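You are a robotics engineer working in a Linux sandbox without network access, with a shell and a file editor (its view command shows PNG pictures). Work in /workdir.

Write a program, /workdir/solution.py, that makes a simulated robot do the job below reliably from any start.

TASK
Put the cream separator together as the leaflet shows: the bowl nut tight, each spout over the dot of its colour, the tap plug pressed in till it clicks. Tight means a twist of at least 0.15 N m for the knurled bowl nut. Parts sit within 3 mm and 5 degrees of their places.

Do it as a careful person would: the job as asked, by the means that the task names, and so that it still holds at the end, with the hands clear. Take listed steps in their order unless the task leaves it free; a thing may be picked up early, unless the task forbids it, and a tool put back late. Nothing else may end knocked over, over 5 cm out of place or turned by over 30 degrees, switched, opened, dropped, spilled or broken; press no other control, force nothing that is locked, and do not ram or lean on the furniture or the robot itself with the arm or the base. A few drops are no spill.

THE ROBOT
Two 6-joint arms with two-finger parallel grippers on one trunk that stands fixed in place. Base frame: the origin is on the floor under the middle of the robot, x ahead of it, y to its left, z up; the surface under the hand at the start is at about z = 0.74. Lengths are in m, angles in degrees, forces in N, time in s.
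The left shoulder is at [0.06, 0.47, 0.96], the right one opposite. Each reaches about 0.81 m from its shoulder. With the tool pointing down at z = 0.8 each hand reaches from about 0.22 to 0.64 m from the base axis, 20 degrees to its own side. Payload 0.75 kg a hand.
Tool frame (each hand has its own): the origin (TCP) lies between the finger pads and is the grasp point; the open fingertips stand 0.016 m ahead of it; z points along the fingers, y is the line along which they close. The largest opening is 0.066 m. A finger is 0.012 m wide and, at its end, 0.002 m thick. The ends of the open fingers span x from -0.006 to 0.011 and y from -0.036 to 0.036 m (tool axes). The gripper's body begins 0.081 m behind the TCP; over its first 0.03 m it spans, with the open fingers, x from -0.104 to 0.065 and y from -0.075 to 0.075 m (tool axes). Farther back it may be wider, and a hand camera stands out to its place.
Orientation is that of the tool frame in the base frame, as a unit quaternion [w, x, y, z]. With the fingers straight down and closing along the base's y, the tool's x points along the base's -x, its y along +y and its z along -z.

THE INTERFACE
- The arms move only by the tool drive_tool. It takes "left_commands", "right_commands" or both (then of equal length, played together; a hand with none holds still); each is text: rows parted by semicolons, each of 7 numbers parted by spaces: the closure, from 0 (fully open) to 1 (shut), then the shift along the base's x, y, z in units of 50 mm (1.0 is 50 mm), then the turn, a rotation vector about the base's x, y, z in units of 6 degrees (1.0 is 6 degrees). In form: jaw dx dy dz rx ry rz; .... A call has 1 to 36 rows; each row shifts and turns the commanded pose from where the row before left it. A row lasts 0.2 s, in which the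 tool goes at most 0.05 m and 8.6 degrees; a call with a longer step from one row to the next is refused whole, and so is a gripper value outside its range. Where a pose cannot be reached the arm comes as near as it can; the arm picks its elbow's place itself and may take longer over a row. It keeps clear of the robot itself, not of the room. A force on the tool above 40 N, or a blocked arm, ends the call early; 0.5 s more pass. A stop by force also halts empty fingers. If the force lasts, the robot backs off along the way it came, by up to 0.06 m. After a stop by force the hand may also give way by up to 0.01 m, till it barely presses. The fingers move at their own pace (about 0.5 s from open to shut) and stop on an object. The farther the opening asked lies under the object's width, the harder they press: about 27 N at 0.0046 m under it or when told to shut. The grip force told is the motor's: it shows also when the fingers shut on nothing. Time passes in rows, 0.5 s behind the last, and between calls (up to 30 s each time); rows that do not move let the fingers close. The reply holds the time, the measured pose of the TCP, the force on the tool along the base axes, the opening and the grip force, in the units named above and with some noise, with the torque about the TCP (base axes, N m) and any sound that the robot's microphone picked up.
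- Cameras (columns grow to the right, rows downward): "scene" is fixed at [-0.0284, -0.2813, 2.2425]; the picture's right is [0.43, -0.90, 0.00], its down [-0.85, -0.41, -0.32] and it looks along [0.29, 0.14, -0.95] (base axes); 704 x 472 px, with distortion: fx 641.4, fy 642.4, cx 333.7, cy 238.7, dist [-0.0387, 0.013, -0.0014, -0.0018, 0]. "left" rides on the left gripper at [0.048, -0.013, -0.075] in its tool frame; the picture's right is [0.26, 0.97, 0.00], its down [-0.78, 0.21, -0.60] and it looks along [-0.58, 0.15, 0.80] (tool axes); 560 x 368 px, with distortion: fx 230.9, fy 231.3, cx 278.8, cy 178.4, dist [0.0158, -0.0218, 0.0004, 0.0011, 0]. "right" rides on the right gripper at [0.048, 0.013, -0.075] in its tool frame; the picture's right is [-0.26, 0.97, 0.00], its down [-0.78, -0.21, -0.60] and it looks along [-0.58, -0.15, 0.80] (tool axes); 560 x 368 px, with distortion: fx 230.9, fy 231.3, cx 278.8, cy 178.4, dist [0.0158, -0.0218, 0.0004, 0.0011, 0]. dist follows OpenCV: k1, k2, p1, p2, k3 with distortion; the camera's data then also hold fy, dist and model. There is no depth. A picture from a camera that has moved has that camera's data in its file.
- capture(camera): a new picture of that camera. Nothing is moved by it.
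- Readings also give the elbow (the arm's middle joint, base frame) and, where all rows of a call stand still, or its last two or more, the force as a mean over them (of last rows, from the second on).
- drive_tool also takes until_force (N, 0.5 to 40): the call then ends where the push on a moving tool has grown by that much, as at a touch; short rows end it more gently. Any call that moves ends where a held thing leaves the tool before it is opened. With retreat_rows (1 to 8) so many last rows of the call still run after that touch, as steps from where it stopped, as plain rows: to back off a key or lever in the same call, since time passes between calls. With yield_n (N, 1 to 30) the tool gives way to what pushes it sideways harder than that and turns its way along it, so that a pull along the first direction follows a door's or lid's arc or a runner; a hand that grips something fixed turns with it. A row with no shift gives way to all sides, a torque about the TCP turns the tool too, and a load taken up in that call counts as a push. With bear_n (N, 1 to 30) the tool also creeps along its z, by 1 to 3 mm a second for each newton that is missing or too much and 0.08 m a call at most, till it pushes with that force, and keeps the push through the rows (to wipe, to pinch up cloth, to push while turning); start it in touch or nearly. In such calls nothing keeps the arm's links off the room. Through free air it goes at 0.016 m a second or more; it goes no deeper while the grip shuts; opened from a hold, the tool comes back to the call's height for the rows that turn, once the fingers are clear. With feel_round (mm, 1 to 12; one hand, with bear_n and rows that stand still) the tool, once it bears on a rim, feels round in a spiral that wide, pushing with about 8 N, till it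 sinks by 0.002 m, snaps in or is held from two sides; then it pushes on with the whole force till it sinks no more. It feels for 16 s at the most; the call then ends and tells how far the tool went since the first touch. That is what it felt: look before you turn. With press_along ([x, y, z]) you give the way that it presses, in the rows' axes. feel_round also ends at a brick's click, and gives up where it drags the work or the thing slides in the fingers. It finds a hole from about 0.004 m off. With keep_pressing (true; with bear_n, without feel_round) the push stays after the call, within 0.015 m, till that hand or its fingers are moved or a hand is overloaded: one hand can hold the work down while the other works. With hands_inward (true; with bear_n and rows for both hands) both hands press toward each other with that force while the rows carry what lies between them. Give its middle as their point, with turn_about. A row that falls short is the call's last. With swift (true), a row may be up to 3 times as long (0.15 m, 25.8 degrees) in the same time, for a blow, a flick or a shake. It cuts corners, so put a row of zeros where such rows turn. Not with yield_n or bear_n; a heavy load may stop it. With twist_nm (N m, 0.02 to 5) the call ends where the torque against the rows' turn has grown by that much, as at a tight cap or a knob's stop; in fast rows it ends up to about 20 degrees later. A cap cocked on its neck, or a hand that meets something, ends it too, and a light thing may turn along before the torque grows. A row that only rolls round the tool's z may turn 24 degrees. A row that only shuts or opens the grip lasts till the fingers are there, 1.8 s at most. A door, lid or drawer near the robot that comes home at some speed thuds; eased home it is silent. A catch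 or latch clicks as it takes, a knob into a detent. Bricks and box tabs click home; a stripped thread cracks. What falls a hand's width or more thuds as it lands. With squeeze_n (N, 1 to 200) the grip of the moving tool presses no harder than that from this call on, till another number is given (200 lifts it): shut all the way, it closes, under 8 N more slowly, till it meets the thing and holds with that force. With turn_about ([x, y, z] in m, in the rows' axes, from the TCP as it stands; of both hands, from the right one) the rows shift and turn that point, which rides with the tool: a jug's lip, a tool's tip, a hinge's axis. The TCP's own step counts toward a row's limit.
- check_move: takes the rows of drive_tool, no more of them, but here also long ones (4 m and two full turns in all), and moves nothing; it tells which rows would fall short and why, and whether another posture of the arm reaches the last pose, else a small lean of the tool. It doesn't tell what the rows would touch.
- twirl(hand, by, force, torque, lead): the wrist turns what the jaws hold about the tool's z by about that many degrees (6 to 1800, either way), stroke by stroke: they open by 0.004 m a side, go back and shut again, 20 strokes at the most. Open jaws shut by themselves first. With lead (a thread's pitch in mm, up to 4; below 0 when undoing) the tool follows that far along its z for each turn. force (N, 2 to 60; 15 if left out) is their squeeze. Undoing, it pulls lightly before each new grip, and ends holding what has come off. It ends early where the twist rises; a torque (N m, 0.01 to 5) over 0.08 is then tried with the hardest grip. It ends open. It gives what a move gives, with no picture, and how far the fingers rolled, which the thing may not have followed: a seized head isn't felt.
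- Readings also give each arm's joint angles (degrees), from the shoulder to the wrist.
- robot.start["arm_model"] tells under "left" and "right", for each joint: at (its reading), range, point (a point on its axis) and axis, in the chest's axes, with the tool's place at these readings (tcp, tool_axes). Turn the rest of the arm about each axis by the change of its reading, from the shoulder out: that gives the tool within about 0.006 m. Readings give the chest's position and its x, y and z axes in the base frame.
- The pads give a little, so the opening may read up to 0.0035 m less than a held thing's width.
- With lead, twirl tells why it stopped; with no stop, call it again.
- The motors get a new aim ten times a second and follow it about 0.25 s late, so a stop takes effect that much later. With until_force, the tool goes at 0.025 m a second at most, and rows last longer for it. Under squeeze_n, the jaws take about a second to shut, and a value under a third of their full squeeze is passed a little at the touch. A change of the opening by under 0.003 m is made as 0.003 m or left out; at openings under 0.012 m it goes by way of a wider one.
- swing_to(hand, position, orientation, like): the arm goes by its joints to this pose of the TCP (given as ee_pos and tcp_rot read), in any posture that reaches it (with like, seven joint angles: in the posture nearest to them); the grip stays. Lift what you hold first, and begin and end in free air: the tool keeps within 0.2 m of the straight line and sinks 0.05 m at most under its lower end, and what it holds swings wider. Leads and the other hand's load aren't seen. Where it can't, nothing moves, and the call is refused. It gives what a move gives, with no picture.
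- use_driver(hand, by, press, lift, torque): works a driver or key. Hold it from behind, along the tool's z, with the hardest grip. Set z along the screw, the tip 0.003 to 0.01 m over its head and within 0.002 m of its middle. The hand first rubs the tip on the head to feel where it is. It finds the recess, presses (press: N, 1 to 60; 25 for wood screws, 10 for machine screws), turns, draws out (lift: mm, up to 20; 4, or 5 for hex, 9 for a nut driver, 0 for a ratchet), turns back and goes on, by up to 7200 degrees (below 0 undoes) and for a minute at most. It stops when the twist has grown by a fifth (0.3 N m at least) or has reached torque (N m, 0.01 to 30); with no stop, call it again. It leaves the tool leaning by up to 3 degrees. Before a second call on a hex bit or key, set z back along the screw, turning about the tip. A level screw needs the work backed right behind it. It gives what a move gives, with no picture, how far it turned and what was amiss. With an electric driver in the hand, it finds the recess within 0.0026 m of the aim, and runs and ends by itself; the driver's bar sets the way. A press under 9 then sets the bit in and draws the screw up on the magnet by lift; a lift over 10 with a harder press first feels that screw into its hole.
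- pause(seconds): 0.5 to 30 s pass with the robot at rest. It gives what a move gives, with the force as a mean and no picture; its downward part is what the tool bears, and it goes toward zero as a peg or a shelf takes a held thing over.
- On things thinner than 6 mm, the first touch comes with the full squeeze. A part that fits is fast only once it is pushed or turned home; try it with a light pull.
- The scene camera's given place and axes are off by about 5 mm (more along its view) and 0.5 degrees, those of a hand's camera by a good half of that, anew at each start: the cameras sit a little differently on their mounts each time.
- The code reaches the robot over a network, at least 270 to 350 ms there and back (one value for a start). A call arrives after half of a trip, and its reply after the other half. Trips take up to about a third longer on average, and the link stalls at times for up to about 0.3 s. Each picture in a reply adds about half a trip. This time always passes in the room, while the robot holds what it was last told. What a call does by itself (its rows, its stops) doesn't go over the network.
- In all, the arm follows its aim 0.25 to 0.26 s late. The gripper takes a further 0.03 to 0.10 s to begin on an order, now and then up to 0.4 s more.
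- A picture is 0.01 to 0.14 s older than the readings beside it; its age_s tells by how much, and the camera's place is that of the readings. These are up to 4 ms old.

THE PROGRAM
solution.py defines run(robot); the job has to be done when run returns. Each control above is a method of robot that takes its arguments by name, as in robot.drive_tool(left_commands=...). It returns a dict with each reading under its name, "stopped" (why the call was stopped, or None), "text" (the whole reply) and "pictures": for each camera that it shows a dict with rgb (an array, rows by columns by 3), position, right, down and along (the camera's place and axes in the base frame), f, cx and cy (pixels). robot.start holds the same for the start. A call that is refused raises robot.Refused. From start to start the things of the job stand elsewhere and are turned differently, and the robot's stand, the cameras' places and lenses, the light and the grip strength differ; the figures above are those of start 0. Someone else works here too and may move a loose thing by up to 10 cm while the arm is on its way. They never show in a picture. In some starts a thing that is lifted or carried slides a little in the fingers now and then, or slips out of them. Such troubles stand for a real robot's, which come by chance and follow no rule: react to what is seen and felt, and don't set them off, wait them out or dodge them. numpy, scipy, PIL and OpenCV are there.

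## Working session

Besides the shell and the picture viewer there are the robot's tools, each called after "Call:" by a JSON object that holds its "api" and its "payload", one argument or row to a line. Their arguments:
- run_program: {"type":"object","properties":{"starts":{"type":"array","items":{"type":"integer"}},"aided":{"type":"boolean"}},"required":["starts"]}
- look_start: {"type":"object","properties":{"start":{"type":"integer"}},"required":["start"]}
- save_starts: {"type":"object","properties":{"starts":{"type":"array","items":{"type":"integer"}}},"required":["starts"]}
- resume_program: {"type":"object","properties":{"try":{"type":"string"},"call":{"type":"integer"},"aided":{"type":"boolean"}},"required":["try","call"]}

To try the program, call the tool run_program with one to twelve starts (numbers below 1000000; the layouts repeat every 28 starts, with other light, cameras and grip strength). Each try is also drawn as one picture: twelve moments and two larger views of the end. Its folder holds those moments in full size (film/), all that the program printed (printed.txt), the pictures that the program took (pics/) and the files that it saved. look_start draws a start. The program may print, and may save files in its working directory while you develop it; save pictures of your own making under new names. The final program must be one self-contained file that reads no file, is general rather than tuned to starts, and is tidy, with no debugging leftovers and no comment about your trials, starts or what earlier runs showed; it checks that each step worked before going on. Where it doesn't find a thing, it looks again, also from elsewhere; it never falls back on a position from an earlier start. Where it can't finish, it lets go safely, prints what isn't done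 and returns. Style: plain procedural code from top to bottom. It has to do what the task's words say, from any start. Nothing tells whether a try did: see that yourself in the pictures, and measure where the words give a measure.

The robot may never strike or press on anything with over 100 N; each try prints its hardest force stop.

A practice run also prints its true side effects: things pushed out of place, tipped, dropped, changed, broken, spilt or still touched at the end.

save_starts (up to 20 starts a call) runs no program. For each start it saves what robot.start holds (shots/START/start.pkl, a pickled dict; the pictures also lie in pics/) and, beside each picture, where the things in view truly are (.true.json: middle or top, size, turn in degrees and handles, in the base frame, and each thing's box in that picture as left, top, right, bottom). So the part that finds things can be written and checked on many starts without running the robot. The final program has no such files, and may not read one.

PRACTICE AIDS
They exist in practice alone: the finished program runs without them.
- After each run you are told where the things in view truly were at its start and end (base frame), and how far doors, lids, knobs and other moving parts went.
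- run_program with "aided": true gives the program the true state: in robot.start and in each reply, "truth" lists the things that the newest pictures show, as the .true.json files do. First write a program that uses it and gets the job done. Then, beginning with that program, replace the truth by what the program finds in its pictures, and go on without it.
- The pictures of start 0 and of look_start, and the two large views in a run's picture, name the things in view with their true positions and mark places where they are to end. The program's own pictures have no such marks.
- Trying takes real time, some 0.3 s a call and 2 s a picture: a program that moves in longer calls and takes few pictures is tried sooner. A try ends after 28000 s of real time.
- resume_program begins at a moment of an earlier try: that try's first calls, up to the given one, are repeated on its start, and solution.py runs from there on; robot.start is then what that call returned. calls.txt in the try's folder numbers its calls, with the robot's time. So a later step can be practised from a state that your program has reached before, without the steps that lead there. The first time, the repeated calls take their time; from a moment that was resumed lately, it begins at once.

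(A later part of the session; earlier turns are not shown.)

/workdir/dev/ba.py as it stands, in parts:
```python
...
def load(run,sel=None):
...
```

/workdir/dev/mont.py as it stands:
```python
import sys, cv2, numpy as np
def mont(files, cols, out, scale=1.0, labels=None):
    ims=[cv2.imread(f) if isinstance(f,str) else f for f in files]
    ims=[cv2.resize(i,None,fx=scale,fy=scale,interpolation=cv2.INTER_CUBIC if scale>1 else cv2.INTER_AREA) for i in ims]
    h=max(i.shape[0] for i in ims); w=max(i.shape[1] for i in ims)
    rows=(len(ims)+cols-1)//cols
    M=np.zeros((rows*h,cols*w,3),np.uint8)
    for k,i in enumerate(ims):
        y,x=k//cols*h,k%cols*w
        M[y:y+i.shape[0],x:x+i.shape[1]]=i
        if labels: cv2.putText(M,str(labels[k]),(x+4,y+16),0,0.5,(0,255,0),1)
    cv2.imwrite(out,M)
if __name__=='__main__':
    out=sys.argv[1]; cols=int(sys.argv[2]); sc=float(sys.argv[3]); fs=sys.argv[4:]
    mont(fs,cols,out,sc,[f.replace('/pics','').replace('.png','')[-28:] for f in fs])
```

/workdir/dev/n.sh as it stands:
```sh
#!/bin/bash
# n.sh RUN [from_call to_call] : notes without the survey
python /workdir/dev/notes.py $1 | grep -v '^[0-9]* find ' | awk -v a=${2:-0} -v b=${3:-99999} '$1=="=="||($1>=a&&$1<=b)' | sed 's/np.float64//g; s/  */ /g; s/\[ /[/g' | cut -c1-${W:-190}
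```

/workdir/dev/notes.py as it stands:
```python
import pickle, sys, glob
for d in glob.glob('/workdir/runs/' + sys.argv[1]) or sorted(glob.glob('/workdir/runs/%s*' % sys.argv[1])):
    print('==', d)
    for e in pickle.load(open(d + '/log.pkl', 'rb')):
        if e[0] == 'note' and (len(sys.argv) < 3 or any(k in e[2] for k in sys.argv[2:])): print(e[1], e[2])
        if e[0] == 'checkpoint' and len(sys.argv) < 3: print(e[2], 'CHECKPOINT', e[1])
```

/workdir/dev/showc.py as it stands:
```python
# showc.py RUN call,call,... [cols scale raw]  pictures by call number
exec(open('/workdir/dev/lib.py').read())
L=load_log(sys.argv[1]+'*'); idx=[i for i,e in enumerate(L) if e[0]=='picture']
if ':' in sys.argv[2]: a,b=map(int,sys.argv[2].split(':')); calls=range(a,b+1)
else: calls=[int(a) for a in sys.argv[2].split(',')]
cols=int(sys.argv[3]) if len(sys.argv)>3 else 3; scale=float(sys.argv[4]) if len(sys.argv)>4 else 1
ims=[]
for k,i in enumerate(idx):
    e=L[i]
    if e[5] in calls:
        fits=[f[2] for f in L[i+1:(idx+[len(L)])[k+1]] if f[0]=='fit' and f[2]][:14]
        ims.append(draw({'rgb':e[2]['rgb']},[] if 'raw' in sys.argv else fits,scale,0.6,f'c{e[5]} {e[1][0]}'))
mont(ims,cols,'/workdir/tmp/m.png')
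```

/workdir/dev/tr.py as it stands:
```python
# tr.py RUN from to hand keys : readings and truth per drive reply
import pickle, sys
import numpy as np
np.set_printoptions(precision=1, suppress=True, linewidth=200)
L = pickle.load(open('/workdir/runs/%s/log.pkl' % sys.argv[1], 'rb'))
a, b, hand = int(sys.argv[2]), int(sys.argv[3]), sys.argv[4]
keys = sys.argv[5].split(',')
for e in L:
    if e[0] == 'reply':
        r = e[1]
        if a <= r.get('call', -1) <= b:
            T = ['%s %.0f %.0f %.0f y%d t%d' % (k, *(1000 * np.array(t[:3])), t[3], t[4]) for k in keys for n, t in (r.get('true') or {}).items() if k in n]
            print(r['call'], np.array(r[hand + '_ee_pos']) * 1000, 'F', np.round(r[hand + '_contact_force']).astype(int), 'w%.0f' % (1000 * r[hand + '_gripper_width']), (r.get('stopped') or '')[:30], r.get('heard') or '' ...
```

```bash
cd /workdir; W=200 dev/n.sh 029_start28 49 90 | head -60; python dev/tr.py 029_start28 56 88 right skim,cream,stand | cut -c1-200
```

```text
== /workdir/runs/029_start28
49 pipe l blue spout 0.00 0.80 (0.5, 40, 25.7)
49 pipe l blue spout 0.00 0.80 (0.5, 40, 25.7)
49 inspect l blue spout 0.50 [0.66] [1.1 1.1 0.4 0.4]
49 DONE fit the blue spout [('skim milk ', [0.387, -0.074], [0.829, 0.887], 125.0, 0)]
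49 CHECKPOINT 1 fit the blue spout
49 plan yellow spout right 20 0.92
51 take look yellow spout 0.69 [-0.2 0.2 -0.1 -0.2 -0.1 -0.7]
53 take look yellow spout 0.73 [0.1 -0.1 -0.1 -0.1 -0.1 -1. ]
56 closed [-1.1 -0.1 -0.1] after [-1.6 0.3 0.3] width 4.80 33.40
58 sight yellow spout 0.73 moved [-3.6 -0.1 1.1 0.5 -0.1 2.2] [None, None] w 4.80
60 sight yellow spout 0.75 moved [0.2 -0.2 -0.3 0.3 0. -0. ] [None, 0.69] w 4.80
60 post left 5 8
63 watch l yellow spout 0.50 [0.76, 0.52] [3.8 57. 0.6 -0.1] [3.5 57.3 0.5 -0.3]
66 pipe l yellow spout -4.00 0.78 (0.57, 46, 38.6)
66 turned yellow spout [0.7 21.3 0.2 0.4]
68 sight yellow spout 0.75 moved [0. -0. -0. 0. -0. -0.1] [None, 0.49] w 4.80
69 watch l yellow spout 0.58 [0.75, 0.57] [0.5 13.3 0.4 0.2] [0.4 13.1 0.4 0.2]
70 down to 9.50 [0.6 -0.6 10.4] [-0.2, 0.8, 4.5]
71 watch l yellow spout 0.58 [None, 0.61] [0.9 10.4 0.1 -0. ] [1. 10. 0.2 -0.2]
74 pipe l yellow spout -8.00 0.81 (0.33, 55, 43.3)
74 pipe l yellow spout 0.00 0.81 (0.25, 55, 31.0)
74 inspect l yellow spout 0.57 [None, 0.65] [7.3 4.9 8. 1.2]
74 post right 4 5
76 pipe r yellow spout -2.00 0.81 (0.57, 40, 30.3)
76 turned yellow spout [7.4 5.2 8. 0.2]
76 inspect r yellow spout 0.57 [None, 0.65] [7.4 5.2 8. 0.2]
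76 TROUBLE fit_part ('yellow spout',) it does not sit right 
80 post left 8 10
82 pipe l blue spout 0.00 0.79 (0.66, 64, 37.1)
82 turned blue spout [0.8 -0.3 0.8 0.7]
82 inspect l blue spout 0.66 [0.69, 0.58] [0.8 -0.3 0.8 0.7]
82 post left 8 9
84 pipe l yellow spout -8.00 0.75 (0.33, 30, 14.0)
84 pipe l yellow spout 0.00 0.75 (0.39, 29, 17.1)
84 inspect l yellow spout 0.62 [0.66, 0.56] [8.4 7.1 8.3 1.3]
84 post right 1 5
86 pipe r yellow spout 0.00 0.80 (0.61, 39, 21.8)
86 turned yellow spout [7.7 5.9 8.2 1.2]
86 inspect r yellow spout 0.61 [None, 0.63] [7.7 5.9 8.2 1.2]
86 plan yellow spout right 25 0.38
89 take look yellow spout 0.70 [-0.3 -0.6 -0. -0.1 0.1 -0.2]
56 [ 307.8 -415.5  778.4] F [-7  2  4] w5   | skim 387 -74 829 y125 t0
57 [ 308.2 -413.5  827.9] F [  0   2 -12] w5   | skim 387 -74 829 y125 t0
59 [ 426.8 -138.1  977.9] F [ -9 -11  -5] w5   | skim 387 -74 829 y125 t0; cream 389 -126 935 y-126 t1
61 [ 427.2 -136.7  978.2] F [-2 -4 -1] w5   | skim 387 -74 829 y125 t0; cream 390 -125 935 y-126 t1
62 [ 427.2 -136.6  978.1] F [-3 -4  0] w5   | skim 387 -74 829 y125 t0; cream 390 -125 935 y-126 t1
64 [ 424.3 -138.1  968.7] F [11 13  1] w5   | skim 387 -74 829 y125 t0; cream 387 -126 926 y-126 t0
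65 [ 425.2 -138.   942.2] F [0 2 5] w5   | skim 387 -74 829 y125 t0; cream 387 -126 900 y-125 t0
67 [ 424.8 -139.1  934. ] F [2 2 5] w5   | skim 387 -74 829 y125 t0; cream 387 -127 891 y-126 t1
70 [ 425.2 -139.6  931.1] F [0 1 4] w5   | skim 387 -74 829 y125 t0; cream 387 -127 889 y-126 t0
72 [ 425.1 -140.   930.4] F [-3 -3  2] w28   | skim 387 -74 829 y125 t0; cream 386 -123 867 y-124 t8
73 [ 424.4 -139.8  974.7] F [-1  0 -8] w28   | skim 387 -74 829 y125 t0; cream 386 -123 867 y-124 t8
75 [ 424.8 -210.8  976.8] F [1 3 6] w66   | skim 387 -74 829 y125 t0; cream 386 -123 867 y-124 t8
79 [ 424.2 -211.2  975.8] F [0 1 4] w66   | skim 387 -74 829 y125 t0; cream 386 -123 867 y-124 t8
80 [ 423.7 -211.7  975.4] F [-1 -1 -2] w66   | skim 387 -74 829 y125 t0; cream 386 -123 867 y-124 t8
81 [ 423.9 -211.5  975.9] F [-1  1 -2] w66   | skim 387 -74 829 y125 t0; cream 386 -123 867 y-124 t8
83 [ 424.  -211.4  976.1] F [ 0  1 -1] w66   | skim 387 -74 829 y125 t0; cream 386 -123 867 y-124 t8
85 [ 323.5 -173.1  978.7] F [ 8 10  0] w66   | skim 387 -74 829 y125 t0; cream 386 -123 867 y-124 t8
87 [ 322.5 -173.8  978.4] F [ 5  7 -3] w66   | skim 387 -74 829 y125 t0; cream 386 -123 867 y-124 t8
88 [ 353.1 -106.3  978.1] F [-11  -8  -2] w26   | skim 387 -74 829 y125 t0; cream 386 -123 867 y-124 t8
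```

```bash
cd /workdir; python dev/tr.py 029_start40 38 57 left plug | cut -c1-200; OMP_NUM_THREADS=1 python dev/showc.py 029_start40 28,30,40,42,46,47 3 1
```

```text
39 [471.8  -3.1 810.5] F [-8  8  3] w36   | 
41 [476.4 -12.1 782.1] F [-11  13   4] w36   | plug 482 -32 733 y115 t79
43 [483.1 -23.1 762.2] F [-12  14   5] w36   | plug 482 -32 733 y115 t79
44 [484.1 -24.4 762.2] F [-4  5 11] w37   | plug 482 -32 733 y115 t79
45 [482.3 -19.2 760. ] F [-8  9  2] w28 stopped in row 1 (left hand):   | plug 474 -21 728 y116 t76
48 [481.  -14.7 757.7] F [-7 10  8] w12   | plug 475 -22 729 y115 t76
49 [481.  -14.7 757.7] F [-8 10  7] w12   | plug 475 -22 729 y115 t76
50 [481.4 -17.3 802.9] F [ 5 -6 -7] w8   | plug 475 -25 775 y112 t78
52 [479.9 -17.  763.7] F [-7  8  8] w8   | plug 474 -25 735 y113 t78
53 [483.  -19.4 763.5] F [-14  18  10] w8   | plug 477 -27 736 y113 t80
54 [483.5 -19.8 763.7] F [ 3 -4 -3] w8   | plug 478 -28 737 y113 t80
55 [484.4 -21.4 767.3] F [ 6 -6  0] w24   | plug 478 -25 736 y112 t84
56 [472.2  -1.1 807.7] F [ 14 -14  -6] w24   | plug 478 -25 736 y112 t84
57 [ 355.1  453.4 1027.7] F [0 0 3] w24   | plug 478 -25 736 y112 t84
```

View /workdir/tmp/m.png

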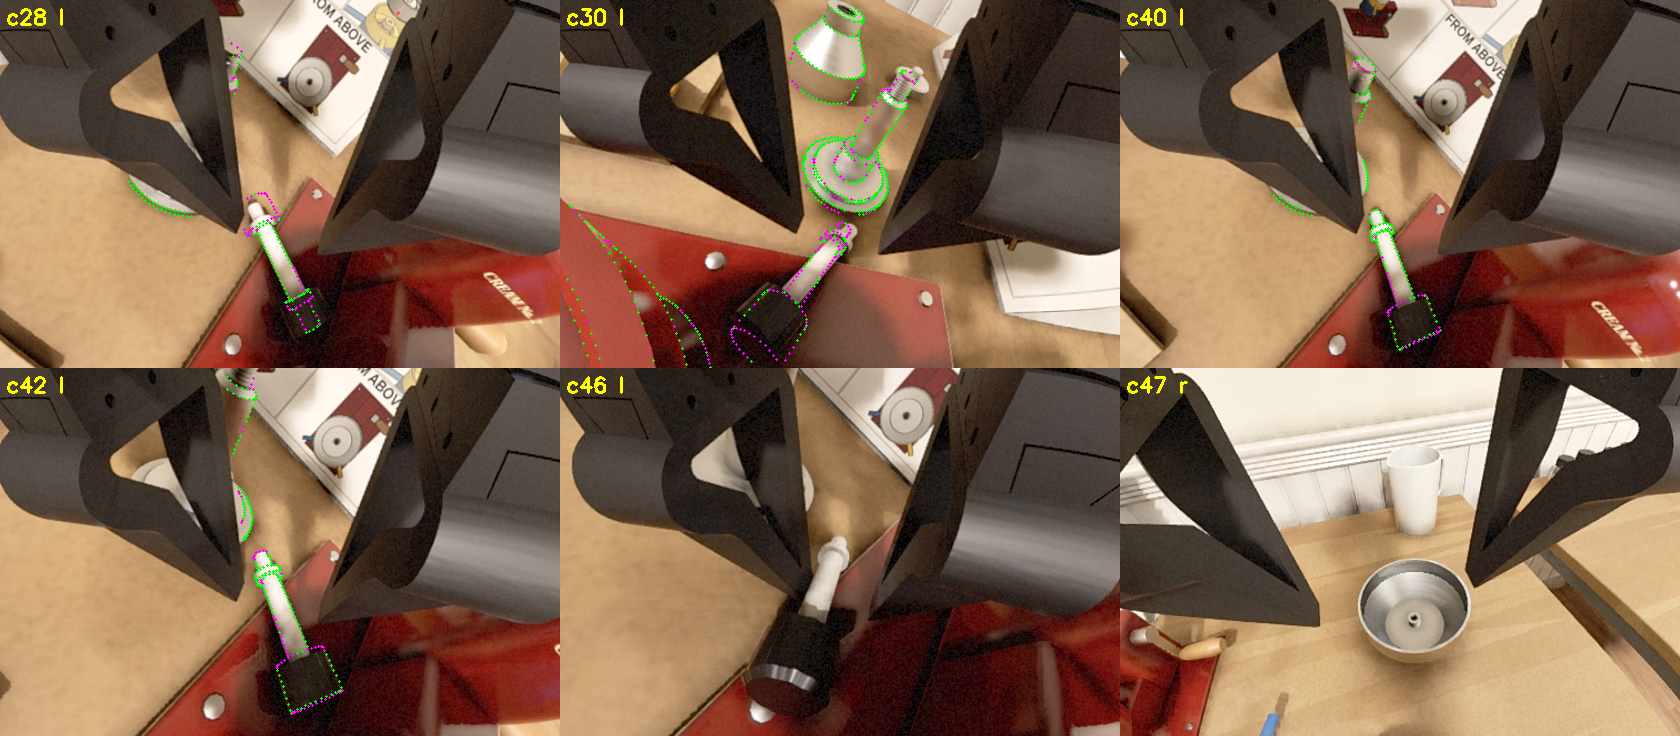

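View /workdir/runs/029_start28/film.png

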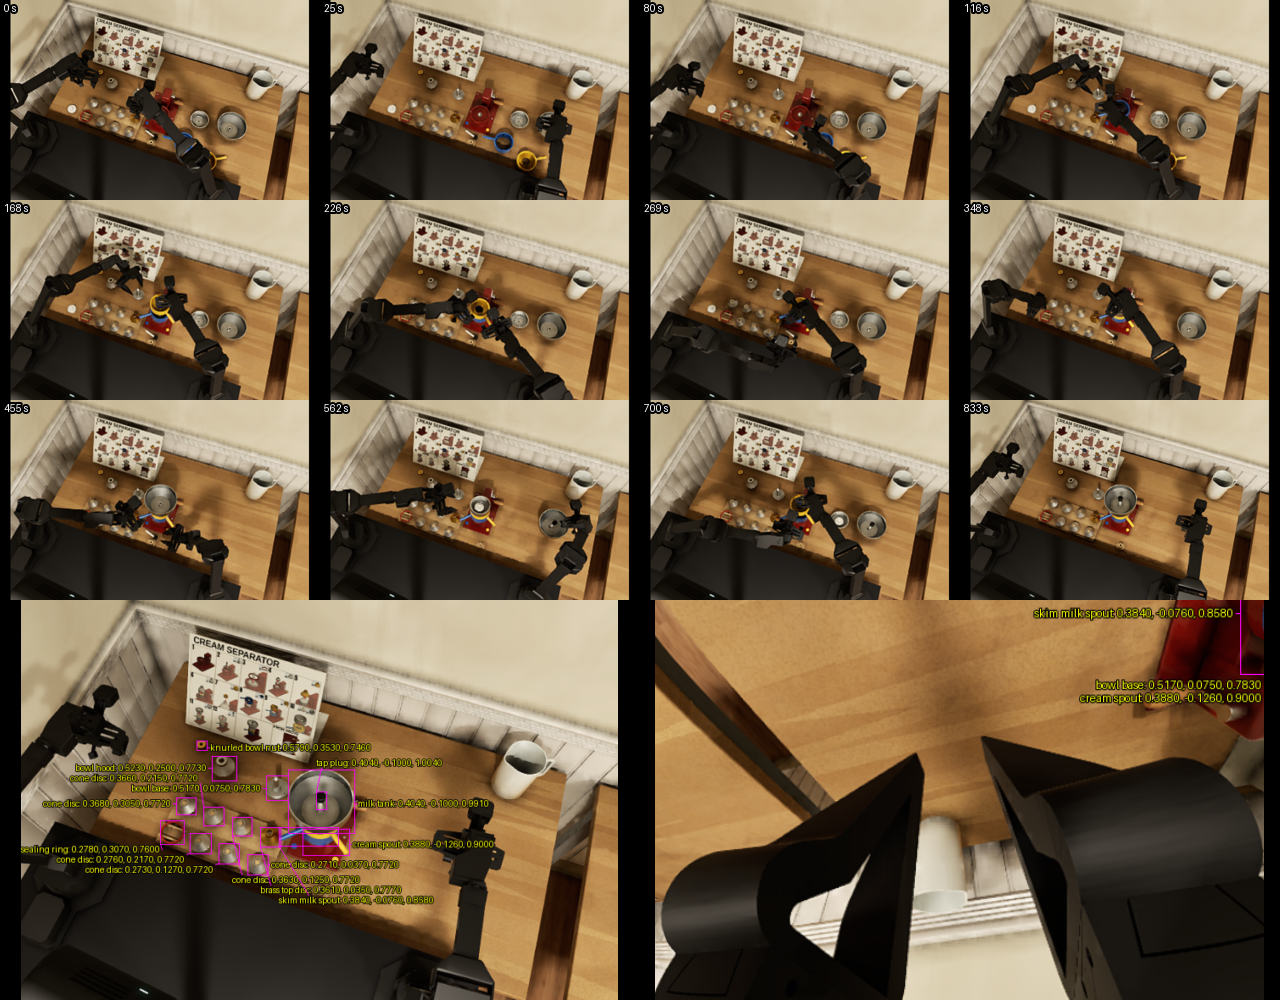

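```bash
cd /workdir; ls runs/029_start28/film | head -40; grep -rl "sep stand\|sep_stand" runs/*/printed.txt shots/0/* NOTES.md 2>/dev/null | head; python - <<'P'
import json,glob
for f in sorted(glob.glob('/workdir/shots/0/*.true.json')+glob.glob('/workdir/shots/0/pics/*.true.json'))[:1]:
    d=json.load(open(f)); print(f); print([t.get('name') for t in (d if isinstance(d,list) else d.get('things',d))])
P
```

```text
00_0s.png
01_25s.png
02_80s.png
03_116s.png
04_168s.png
05_226s.png
06_269s.png
07_348s.png
08_455s.png
09_562s.png
10_700s.png
11_833s.png
/workdir/shots/0/pics/000_left.true.json
['bowl base', 'sealing ring', 'cone disc', 'cone disc', 'cone disc', 'cone disc', 'cone disc', 'cone disc', 'brass top disc', 'bowl hood', 'skim milk spout', 'cream spout', 'float chamber', 'milk float', 'milk tank', 'knurled bowl nut']
```

```bash
cd /workdir; python - <<'P'
import cv2, numpy as np
d='runs/029_start28/film/'
ims=[cv2.imread(d+f) for f in ('01_25s.png','03_116s.png','04_168s.png','11_833s.png')]
print(ims[0].shape)
h,w=ims[0].shape[:2]
c=[cv2.resize(i[int(.05*h):int(.65*h), int(.15*w):int(.7*w)],None,fx=1.8,fy=1.8) for i in ims]
cv2.imwrite('tmp/m.png',np.vstack([np.hstack(c[:2]),np.hstack(c[2:])]))
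P
cat src/i_survey.py | head -95; grep -n "leaflet" src/f_find.py | head
```

```text
(400, 640, 3)
# ---------------------------------------------------------------- looking round

SURVEY = ((0.27, 0.13, -5), (0.39, 0.13, 0), (0.47, 0.15, 10), (0.5, 0.42, 0), (0.38, 0.42, 0), (0.27, 0.42, -5))
SEARCH_ORDER = ['stand', 'blue spout', 'yellow spout', 'ring', 'top disc', 'tank', 'chamber'] + DISCS + ['hood', 'base', 'float', 'nut', 'holder']


def coverage(view, spots):
    """Which places of a grid over the table lie well within a view."""
    points = carry(invert(camera_pose(view)), spots.reshape(-1, 3))
    shown = np.linalg.norm(points, axis=1) < 0.42
    shown[shown] = uncovered(view, None, points[shown])
    return cv2.blur(shown.reshape(spots.shape[:2]).astype(np.float32), (3, 3)) ** 3


def search(name, views=()):
    """Looks for a thing from one place after another, each time where most shows of what is still unseen."""
    spots, views = table_grid(0.03, 0.01), list(views)
    chances = np.exp(-(np.linalg.norm(spots - pose_of(name)[:3, 3], axis=-1) / 0.13) ** 2) + 0.02
    for view in views:
        chances *= 1 - 0.8 * coverage(view, spots)
    lookouts = []
    for hand, x, y, azimuth in itertools.product(SIDE, (0.27, 0.38, 0.49, 0.58), (-0.05, 0.1, 0.25, 0.42), (-70, -10, 50)):
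        for z in (1.0, 1.12):
            T = frame([x, y * SIDE[hand], z], leaning(azimuth * SIDE[hand] * DEG, 5 * DEG))
            q = readings_for(hand, T)
            if posture_cost(q) < 5 and arm_room(hand, [q])[0] > 0.03:
                lookouts.append((hand, T, coverage(blank_view(hand, q), spots)))
                break
    for _ in range(10):
        hand, T, shown = lookouts.pop(int(np.argmax([(chances * lookout[2]).sum() for lookout in lookouts])))
        make_way(hand, [T])
        ARMS[hand]['jaw'] = 0.0
        travel(hand, T)
        views.append(photograph(hand))
        track_neighbours(views[-1])
        note('search', name, hand, T[:3, 3] / MM)  #dbg
        if find(views, name, 0.52, True):
            note('found', name, pose_of(name)[:3, 3] / MM)  #dbg
            return True
        chances *= 1 - 0.8 * shown
    return False


def find_dots(views):
    """Turns the stand's frame to where its two coloured dots show."""
    yaws, votes = np.arange(-180, 180, 0.25) * DEG, 0
    patch = np.array([[x, y, 0] for x in range(-9, 10, 2) for y in range(-9, 10, 2) if np.hypot(x, y) < 9.3]) * MM
    for view in witnesses(views, 'stand'):
        let_wander(view['hand'], view['q'])
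        fit = fit_pose(view, 'stand')
        for name in DOTS if fit and fit['quality'] > 0.5 else ():
            points = np.concatenate([carry(fit['T'], (DOTS[name] + patch) @ about_z(yaw).T) for yaw in yaws])
            shares = pixel_values(tint_map(view, TINT[name]), project(view, points)).reshape(len(yaws), -1).mean(1)
            middles = carry(fit['T'], [about_z(yaw) @ DOTS[name] for yaw in yaws])
            votes += (shares * uncovered(view, 'stand', middles) * ~blocked('stand', fit['T'], middles)) ** 4
    demand(np.max(votes) > 0.3, 'the dots are nowhere to be seen')
    note('dots', float(yaws[np.argmax(votes)] / DEG), float(np.max(votes)))  #dbg
    THINGS['stand']['T'] = THINGS['stand']['T'] @ frame(R=about_z(yaws[np.argmax(votes)]))


def find_all(views):
    """Finds first what is plain to see and then, where that leaves room, the rest."""
    for name in SEARCH_ORDER + ['plug']:
        believe(name, frame([0.43, 0, TABLE]), np.zeros(6), kind='disc' if name in DISCS else name)
        THINGS[name]['lost'] = True
    demand(find(views, 'stand', 0.45) or search('stand', views), 'the stand is nowhere to be seen')
    find_leaflet(views)
    for least, name in itertools.product((0.6, 0.5), SEARCH_ORDER):
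        if not known(name):
            find(views, name, least)
            note('find', name, least, known(name), pose_of(name)[:3, 3] / MM)  #dbg


def survey():
    """Photographs the whole table with both hands and finds every part."""
    views = []
    for hand in ('right', 'left'):
        park(other_hand(hand))
        for x, y, tilt in SURVEY:
            travel(hand, frame([x, y * SIDE[hand], 1.0], leaning(0, tilt * DEG)))
            views.append(photograph(hand))
    learn_table_colour(views)
    find_all(views)
    for name in SEARCH_ORDER:
        if not known(name) and name != 'holder':
            demand(search(name, views), 'the %s is nowhere to be seen' % name)
    find_dots(views)
    find_leaflet(views)
    note_rack()
    demand(find_plug(views) or search('plug', views), 'the plug is nowhere to be seen')


150:def find_leaflet(views):
151:    """The leaflet is an obstacle. Its foot shows behind the stand as a pale strip with bare table before it and at both ends."""
152:    STATE['leaflet'], grid, best = [], table_grid(5 * MM), 0.25
161:            STATE['leaflet'] = [box(foot, (-3, 60), (-215, 215), (0, 330))]
162:    note('leaflet', float(best), STATE['leaflet'] and (foot[:3, 3] - pose_of('stand')[:3, 3]) / MM)  #dbg
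172:    for back, half in STATE['leaflet']:
```

View /workdir/tmp/m.png

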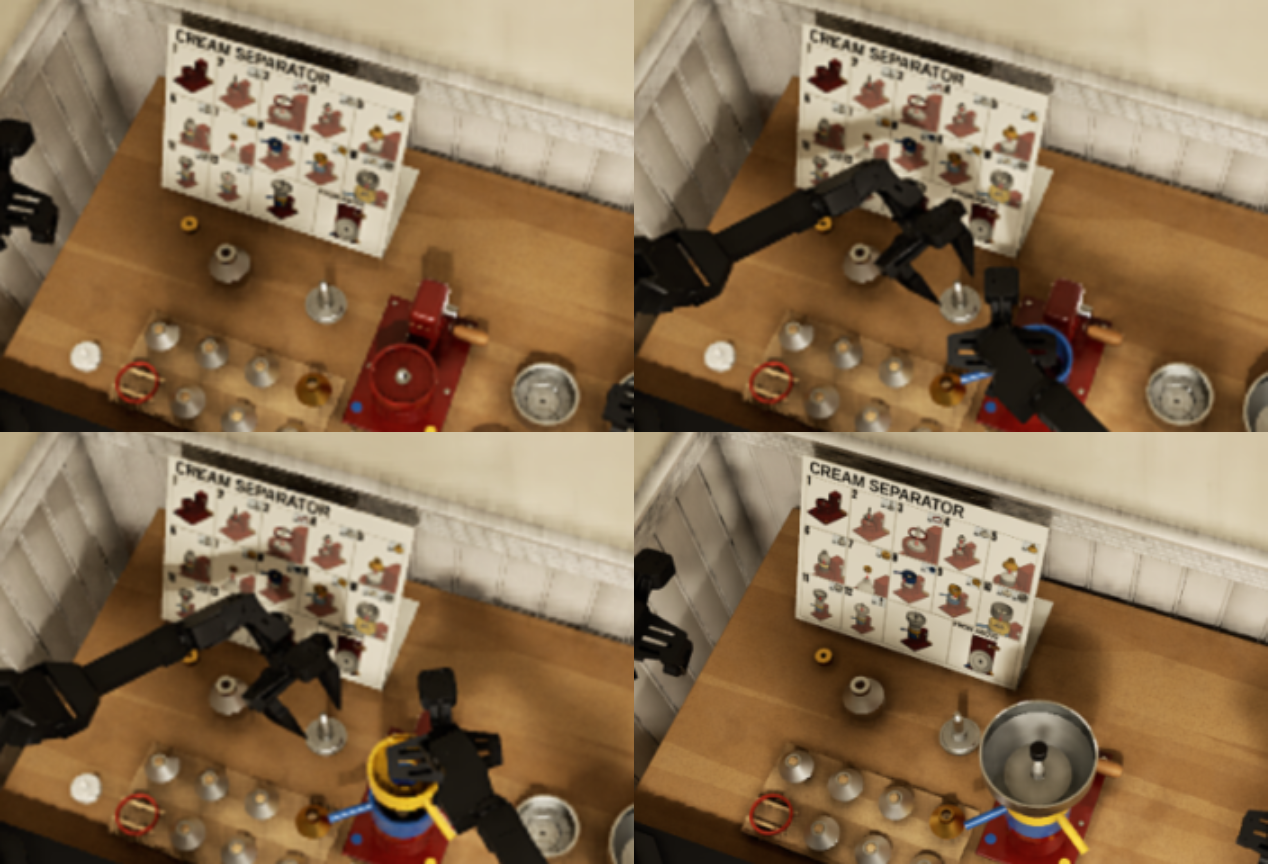

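```bash
cd /workdir; python - <<'P'
import cv2, numpy as np
d='runs/029_start28/film/'
ims=[cv2.imread(d+f) for f in ('01_25s.png','07_348s.png','08_455s.png','11_833s.png')]
h,w=ims[0].shape[:2]
c=[cv2.resize(i[int(.5*h):int(.9*h), int(.38*w):int(.68*w)],None,fx=2.2,fy=2.2) for i in ims]
cv2.imwrite('tmp/m.png',np.hstack(c))
P
W=200 dev/n.sh 029_start28 181 216 | head -24;  W=200 dev/n.sh 029_start28 0 26 | head; grep -n "holder" src/*.py | cut -c1-220
```

```text
== /workdir/runs/029_start28
181 inspect l tank 0.66 [None, None, 0.8, None, None] [1.4 -0.8 0.3 0. ]
181 DONE fit the tank [('skim milk ', [0.387, -0.074], [0.829, 0.887], 126.0, 0), ('cream spou', [0.388, -0.126], [0.879, 0.921], -125.0, 0), ('milk tank', [0.406, -0.1], [0.951, 1.031], 168.0, 0)]
181 CHECKPOINT 5 fit the tank
181 plan plug right 40 2.87
183 plug ways [0.37, 0.21]
183 take look plug 0.39 [0.8 0.6 -0.8 1.3 -0.4 -1.7]
185 plug ways [0.58, 0.23]
185 take look plug 0.59 [1.1 0.4 -0.2 0.5 -0.2 -2.6]
195 closed [-0.3 -0.1 -4.2] after [0.5 0.5 -4.1] width 25.30 33.00
195 draw out [-0. -60. 0.]
199 sight plug 0.66 moved [-1.3 14.8 -3.2 -8. -2.8 8.3] [0.49, None, None, None, None, None] w 25.10
202 sight plug 0.64 moved [-0.1 -0.3 0.2 0.3 -0.1 -0.1] [None, None, None, None, None, 0.84] w 25.10
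202 post left 1 7
204 watch l plug None [None, None, 0.86, 0.61, None, 0.59] [0.7 83.9 0.9 0. ] [0.7 83.9 0.9 0. ]
207 soft 25.80 5.80
208 sight plug 0.60 moved [0.2 -0.2 -0. 0.1 0. -0.1] [None, None, None, None, None, 0.8] w 25.80
209 watch l plug 0.47 [None, None, 0.89, 0.66, None, 0.54] [2. 17.6 0.3 0. ] [1.8 17.8 0.3 0. ]
210 down to 10.00 [-0.6 -0.4 9.3] [2.1, 1.7, 5.2]
211 down to 6.00 [-0.4 -0.1 6.4] [1.6, 2.4, 5.8]
212 sight plug 0.62 moved [-0.5 -0.3 -1.2 -0.1 1.4 -0.1] [None, None, None, None, None, 0.74] w 25.80
213 watch l plug 0.65 [None, None, 0.88, 0.7, None, 0.57] [0.9 7.5 1.3 0. ] [1.3 7.2 1. 0. ]
216 inspect l plug 0.66 [None, None, 0.89, 0.69, None, 0.59] [1.4 0.4 2.4 0. ]
216 DONE fit the plug [('milk tank', [0.406, -0.1], [0.951, 1.031], 168.0, 0)]
== /workdir/runs/029_start28
26 leaflet 0.69 [231.2 328.2 0. ]
26 dots -0.75 3.36
26 leaflet 0.66 [230.9 328.6 -0. ]
26 plug score 0.81 [300. -87.5 749.7] [-0.3 -1. 0.1]
26 CHECKPOINT survey
26 DONE bring the plug within reach 
26 CHECKPOINT 0 bring the plug within reach
26 plan blue spout right 20 0.68
src/c_shapes.py:37:    'holder': [body([24, 0, 24, 4.6, 12, 4.6, 12, 20, 4.4, 20])],
src/f_find.py:6:        'plug': 'white', 'holder': 'wood'}
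src/i_survey.py:4:SEARCH_ORDER = ['stand', 'blue spout', 'yellow spout', 'ring', 'top disc', 'tank', 'chamber'] + DISCS + ['hood', 'base', 'float', 'nut', 'holder']
src/i_survey.py:85:        if not known(name) and name != 'holder':
```

View /workdir/tmp/m.png

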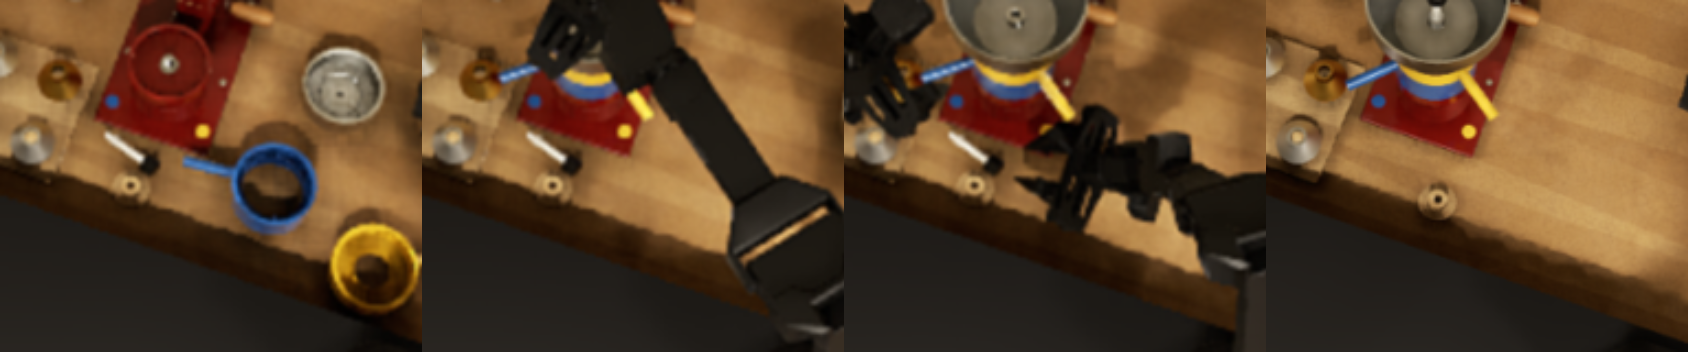

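```bash
cd /workdir; for r in runs/029_* runs/028_*; do echo $(basename $r) $(python dev/notes.py $(basename $r) | grep 'find holder' | tail -n 1 | cut -c1-80); done; python dev/tr.py 029_start28 182 200 right plug | cut -c1-160; OMP_NUM_THREADS=1 python dev/showc.py 029_start28 183,185,199 3 1; cat dev/lib.py | head -60
```

```text
029_start28 26 find holder 0.60 True [ 253.6 -102.9 740. ]
029_start29 26 find holder 0.60 True [260.1 -99.4 740. ]
029_start30 26 find holder 0.60 True [311.4 -47.5 740. ]
029_start31 26 find holder 0.60 True [260.3 -98.8 740. ]
029_start34 26 find holder 0.60 True [260.6 -49.2 740. ]
029_start35 26 find holder 0.50 False [430. 0. 740.]
029_start36 26 find holder 0.60 True [ 314.9 -156.3 740. ]
029_start37 26 find holder 0.60 True [260.7 -50.9 740. ]
029_start38 26 find holder 0.60 True [ 261.7 -104.2 740. ]
029_start39 26 find holder 0.60 True [258.9 -94.8 740. ]
029_start40 26 find holder 0.60 True [ 260.1 -102.6 740. ]
029_start55 26 find holder 0.60 True [ 257.8 -152.1 740. ]
028_start29 26 find holder 0.60 True [ 258.8 -100.5 740. ]
028_start31 26 find holder 0.60 True [260.7 -99. 740. ]
028_start33 26 find holder 0.60 True [ 306.8 -155.1 740. ]
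028_start34 26 find holder 0.60 True [260.4 -49.6 740. ]
028_start36 26 find holder 0.60 True [ 315.1 -156.5 740. ]
028_start37 26 find holder 0.60 True [260.8 -50.8 740. ]
028_start39 39 find holder 0.60 True [254.9 -95.4 740. ]
028_start41 26 find holder 0.60 True [264.7 -55.4 740. ]
028_start44 26 find holder 0.60 True [312.1 -50.2 740. ]
028_start47 26 find holder 0.60 True [264.9 -49.5 740. ]
028_start51 26 find holder 0.60 True [ 362.2 -103.1 740. ]
028_start55 26 find holder 0.60 True [ 258.1 -152.4 740. ]
182 [ 296.8 -165.9  794.7] F [-7 -5  6] w40   | 
184 [ 294.1 -145.2  768.8] F [-6 -6  7] w40   | 
186 [ 290.  -142.9  768.2] F [  8   4 -10] w40   | 
187 [ 293.6 -123.9  753.1] F [-6 -5 11] w40   | 
188 [ 293.9 -123.7  752.9] F [ 4  4 11] w40   | 
189 [ 292.1 -123.7  752.6] F [ 0  1 10] w40   | 
190 [ 292.1 -123.8  752.6] F [-2  2 13] w40   | 
191 [ 293.1 -123.9  753.1] F [ 0 -1 15] w40   | 
192 [ 293.  -123.9  753. ] F [-2 -1 17] w40   | 
193 [ 293.5 -123.9  753.2] F [-1 -1  5] w40   | 
194 [ 292.  -125.8  753.7] F [ 5  6 -2] w40   | 
195 [ 291.2 -126.4  753.6] F [4 5 1] w25   | 
196 [ 289.4 -129.2  754.2] F [ 7  6 -6] w25   | 
197 [ 289.8 -190.4  753.5] F [ 6  6 -8] w25   | 
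198 [ 290.  -193.   801.1] F [  8   4 -11] w25   | 
200 [ 289.2 -193.5  801.6] F [ 4  3 -8] w25   | 
import sys, glob, json, types
sys.path.insert(0, '/workdir/dev')
from mont import mont
for _f in sorted(glob.glob('/workdir/src/*.py')):
    exec(compile(open(_f).read(), _f, 'exec'))
    if 'a_geo' in _f: exec(open('/workdir/dev/dbg.py').read())
def restore(snap):
    a, t, s = copy.deepcopy(snap); ARMS.clear(); ARMS.update(a); THINGS.clear(); THINGS.update(t); STATE.update(s); STATE['P'] = STATE['P'].astype(float)
def draw(view, fits, scale=2, gamma=0.7, text=None):
    im = cv2.resize((255 * (view['rgb'][..., ::-1] / 255.) ** gamma).astype(np.uint8), None, fx=scale, fy=scale, interpolation=cv2.INTER_CUBIC)
    for f in fits:
        if f:
            for u, g in zip(*f['drawn']): cv2.circle(im, tuple(int(x) for x in np.rint((u + .5) * scale - .5)), 1, (0, 255, 0) if g > 0.4 else (255, 0, 255), -1)
    im = cv2.rotate(im, cv2.ROTATE_180)
    if text: cv2.putText(im, text, (6, 24), 0, 0.7, (0, 255, 255), 2)
    return im
KIND = {'bowl base': 'base', 'sealing ring': 'ring', 'cone disc': 'disc', 'brass top disc': 'top disc', 'bowl hood': 'hood', 'skim milk spout': 'blue spout', 'cream spout': 'yellow spout', 'float chamber': 'chamber', 'milk float': 'float', 'milk tank': 'tank', 'knurled bowl nut': 'nut', 'tap plug': 'plug', 'tap stand': 'holder'}
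def load_log(run): return pickle.load(open((glob.glob('/workdir/runs/' + run.rstrip('*')) or glob.glob(f'/workdir/runs/{run}'))[0] + '/log.pkl', 'rb'))
def survey_views(L, n=12):
    P = [e for e in L if e[0] == 'picture'][:n]; restore(P[0][3]); V = []
    for e in P:
        for h in SIDE: ARMS[h]['q'] = e[3][0][h]['q']; ARMS[h]['width'] = e[3][0][h]['width']
        V.append(make_view(e[1], e[2]))
    return V
def overlay(view, names=None, scale=2, text=None, gamma=0.7):
    fits = []
    for name in names or THINGS:
        if THINGS[name]['lost']: continue
        T = predict(view, name)[0]
        if T[2, 3] < -0.1 or np.linalg.norm(T[:3, 3]) > 0.6: continue
        p, t = visible_edges(view, THINGS[name]['kind'], T); p = p[uncovered(view, name, carry(T, p))]
        fits.append({'drawn': (project(view, carry(T, p)), np.ones(len(p)))})
    return draw(view, fits, scale, gamma, text)
def plot(xs, ys, cs=None, title='', size=(330, 220), ylim=None, ystep=0.5):
    im = np.full((size[1], size[0], 3), 255, np.uint8); xs = np.asarray(xs, float); ys = np.asarray(ys, float)
    lo, hi = ylim or (ys.min() - 1e-3, ys.max() + 1e-3)
    X = lambda x: int(30 + (x - xs.min()) / (np.ptp(xs) + 1e-9) * (size[0] - 36)); Y = lambda y: int(size[1] - 6 - (y - lo) / (hi - lo) * (size[1] - 26))
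    for g in np.arange(np.ceil(lo / ystep) * ystep, hi, ystep):
        cv2.line(im, (30, Y(g)), (size[0], Y(g)), (220, 220, 220)); cv2.putText(im, '%g' % round(g, 3), (0, Y(g) + 3), 0, 0.35, (0, 0, 0))
    for i, (x, y) in enumerate(zip(xs, ys)): cv2.circle(im, (X(x), Y(y)), 2, (0, 0, 0) if cs is None else cs[i], -1)
    cv2.putText(im, title, (32, 13), 0, 0.45, (0, 0, 0)); return im
def at_call(L, call):
    """Restores the state at a picture and gives its view and truth."""
    e = [e for e in L if e[0] == 'picture' and e[5] == call][0]
    restore(e[3]); STATE.setdefault('heard', '')
    for a in ARMS.values(): a.setdefault('borne', 0)
    t = e[4]
    return make_view(e[1], e[2]), e[1], (t['things'] if isinstance(t, dict) else t)
```

View /workdir/tmp/m.png

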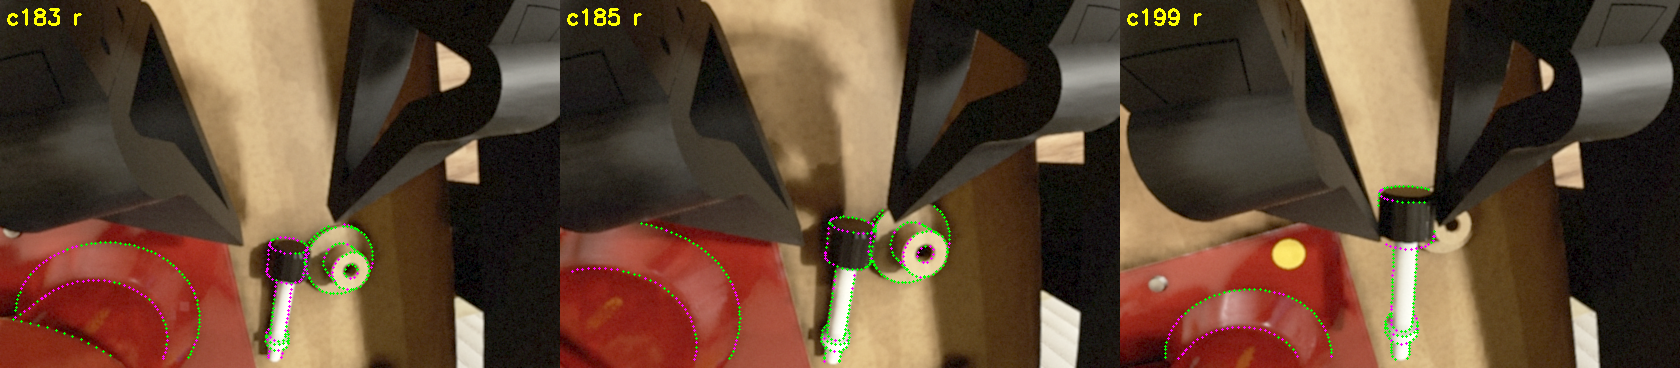

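```bash
cd /workdir; for s in 35 37 39 29; do W=150 dev/n.sh 029_start$s | grep -E '==|plug|TROUBLE|closed|draw' | grep -v -E 'watch|inspect|CHECKPOINT|plug ways|CRASH' | head -32; done
```

```text
== /workdir/runs/029_start35
26 plug score 0.88 [572.5 10. 749.7] [1. 0. 0.1]
26 DONE bring the plug within reach 
32 closed [-0.3 0.7 1.1] after [-0.3 0.9 1.3] width 5.80 32.70
58 closed [0.6 0.3 0.2] after [0.9 0.4 0.5] width 5.80 33.30
86 closed [0.7 -0.6 -0.1] after [-0.3 -1.2 0. ] width 4.80 33.40
107 closed [0.8 0.2 -0.9] after [0.2 0.4 -1. ] width 12.50 33.10
129 closed [0.1 0. 0.6] after [-0.7 -0.1 0.6] width 2.20 33.30
144 relay plug left -120 16 9.97 ((3.6526963305757643), 'l', 70) [489.6 375.4 746.3]
147 take look plug 0.73 [-6.1 1.3 5.9 -0. 1.5 4.4]
149 take look plug 0.75 [0.1 0. -0.6 -0. 0.2 -0.1]
157 closed [-3. 0.5 -6.1] after [-3.5 0.4 -7.6] width 0.00 25.60
157 TROUBLE fit_part ('plug',) the grip missed it 
167 search plug left [490. 100. 1000.]
167 plug score 0.94 [577.5 -5. 749.7] [1. 0. 0.1]
167 found plug [536.6 -5. 746.3]
167 TROUBLE fit_part ('plug',) no hand can bring it home 
== /workdir/runs/029_start37
26 plug score 0.81 [282.5 7.5 749.7] [-0. -1. 0.1]
26 DONE bring the plug within reach 
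33 closed [-0.6 0.9 0.4] after [-0.7 0.7 0.6] width 5.70 32.90
56 closed [-0.4 0.2 -1.2] after [-0.4 0.3 -0.8] width 5.70 33.50
82 closed [-0.1 0.7 0.2] after [-0.3 0.5 0.1] width 5.70 33.40
102 closed [-0.6 -0.8 -0.7] after [-2.1 -0.5 -1. ] width 12.60 33.20
124 closed [0.7 0.2 1.1] after [-0.7 0.2 1. ] width 3.10 33.30
139 relay plug right 60 73 4.43 ((0.9027062636066531), 'r', 50) [249.6 -344.6 746.3]
142 take look plug 0.70 [-0.2 3.1 0.1 0.4 -0. -0.7]
144 take look plug 0.70 [0. 0.2 -0.4 0. -0. -0.1]
146 closed [0.1 0.2 -0.3] after [-0.6 0.3 -0.6] width 25.80 32.70
148 TROUBLE fit_part ('plug',) it does not show in the hand 
161 plan plug right 50 0.90
163 take look plug None [37.9 -61.7 0. -0. 0. -178. ]
163 TROUBLE fit_part ('plug',) a part is no longer where it was 
== /workdir/runs/029_start39
26 plug score 0.90 [322.5 -102.5 753.5] [-0.8 -0.6 -0. ]
26 relay plug right -80 73 2.05 ((0.8991469507807235), 'r', 50) [430.4 -435.4 746.3]
28 take look plug 0.55 [1.4 0.3 -0.6 -0.1 0.1 -2.3]
30 take look plug 0.57 [-0.1 -0. 0.2 -0.2 0.3 -0.2]
35 closed [-0.5 0.1 0.3] after [-1.9 0.2 0.3] width 25.50 26.90
35 draw out [-15. -26. 0.]
39 TROUBLE lay_out_plug () it does not show in the hand 
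50 DONE bring the plug within reach 
56 closed [0.6 -0.8 -0.3] after [0.6 -0.3 0.4] width 5.70 27.20
83 closed [-0.1 0.2 0.2] after [-0.1 -0.3 0.8] width 5.40 27.40
106 closed [0.3 -0.7 0.1] after [-0.4 -0.4 -0.1] width 5.10 26.70
126 closed [-0.1 -0.5 -0.1] after [-1. 0.1 -0.2] width 12.30 27.10
153 closed [-0.2 -0.3 -0.8] after [-1.6 -0.5 -1.1] width 3.00 26.80
172 plan plug right 50 0.90
174 take look plug 0.38 [12.5 5.9 -0.2 0.4 0.2 4. ]
176 take look plug None [-0.7 1.1 0.2 -0.4 -0.2 0.3]
176 TROUBLE fit_part ('plug',) a part is no longer where it was 
183 search plug right [380. -420. 1000.]
183 plug score 0.79 [420. -392.5 749.7] [-0.6 0.8 0.1]
183 found plug [444.9 -424.9 746.3]
183 plan plug right 50 0.91
185 take look plug 0.40 [-3.6 -5.4 -0. 0.2 0.1 1.1]
187 take look plug None [1. 1. 0. -0.1 -0.1 1.1]
187 TROUBLE fit_part ('plug',) a part is no longer where it was 
== /workdir/runs/029_start29
26 plug score 0.94 [250. -190. 749.7] [-0.9 -0.4 0.1]
26 relay plug right -110 73 1.50 ((0.8750076745621025), 'r', 50) [390.4 -415.4 746.3]
28 take look plug 0.66 [-0.3 1.8 0.4 -0.2 0.5 1.9]
30 take look plug 0.64 [1.1 0.1 -1. 0.5 -1.2 -0.3]
32 closed [0.2 0.7 0.6] after [0.5 1. 1. ] width 25.60 33.40
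34 TROUBLE lay_out_plug () it does not show in the hand 
45 DONE bring the plug within reach 
51 closed [0.6 0.7 1.3] after [-0.3 0.4 1.2] width 5.70 33.30
75 closed [0.6 -0.2 0.1] after [1. -0.2 0.2] width 5.50 32.70
102 closed [0.6 -0.3 0.3] after [-0.1 -0.2 0.5] width 5.60 32.50
136 TROUBLE fit_part ('float',) a part is no longer where it was 
150 closed [0.4 -0. -0.6] after [-0.6 -0.7 -0.6] width 12.40 33.10
172 closed [-0.7 0.3 1. ] after [-1.1 0.3 0.9] width 3.00 33.00
187 plan plug right 50 0.87
189 take look plug None [3.5 -0.4 0. -0. -0. 0.8]
189 TROUBLE fit_part ('plug',) a part is no longer where it was 
196 search plug right [270. -420. 1000.]
196 plug score 0.94 [380. -375. 749.7] [-0.7 0.7 0.1]
196 found plug [408.9 -403.9 746.3]
196 plan plug right 50 0.91
198 take look plug 0.74 [-1.8 -1.1 -0.2 -1.2 -1.2 0.7]
200 take look plug 0.73 [-1.1 0.3 0.4 0.5 0.5 0.1]
202 closed [-0.3 0.2 -0.4] after [-1. -0.7 -0.2] width 22.50 32.40
204 sight plug 0.87 moved [-0.4 0.6 -0.3 0.8 -0. 1.4] [None, None, None, None, None, None] w 22.50
207 sight plug 0.77 moved [-0. -0.1 0.1 -0. 0. 0. ] [None, None, None, None, None, 0.89] w 22.50
213 sight plug 0.77 moved [0.1 -0.1 0. 0. 0.1 -0.1] [None, None, None, None, None, 0.79] w 23.30
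217 sight plug 0.84 moved [0.5 0.1 -0.5 -0.2 0.8 0. ] [None, None, None, None, None, 0.78] w 23.30
221 DONE fit the plug [('milk tank', [0.405, -0.101], [0.951, 1.031], -34.0, 0)]
230 DONE press in the plug 
237 closed [1. 0.1 0.2] after [1. 0.2 0.6] width 3.10 33.50
255 closed [0.1 0.1 0.7] after [0.2 -1.2 0.5] width 4.90 33.20
```

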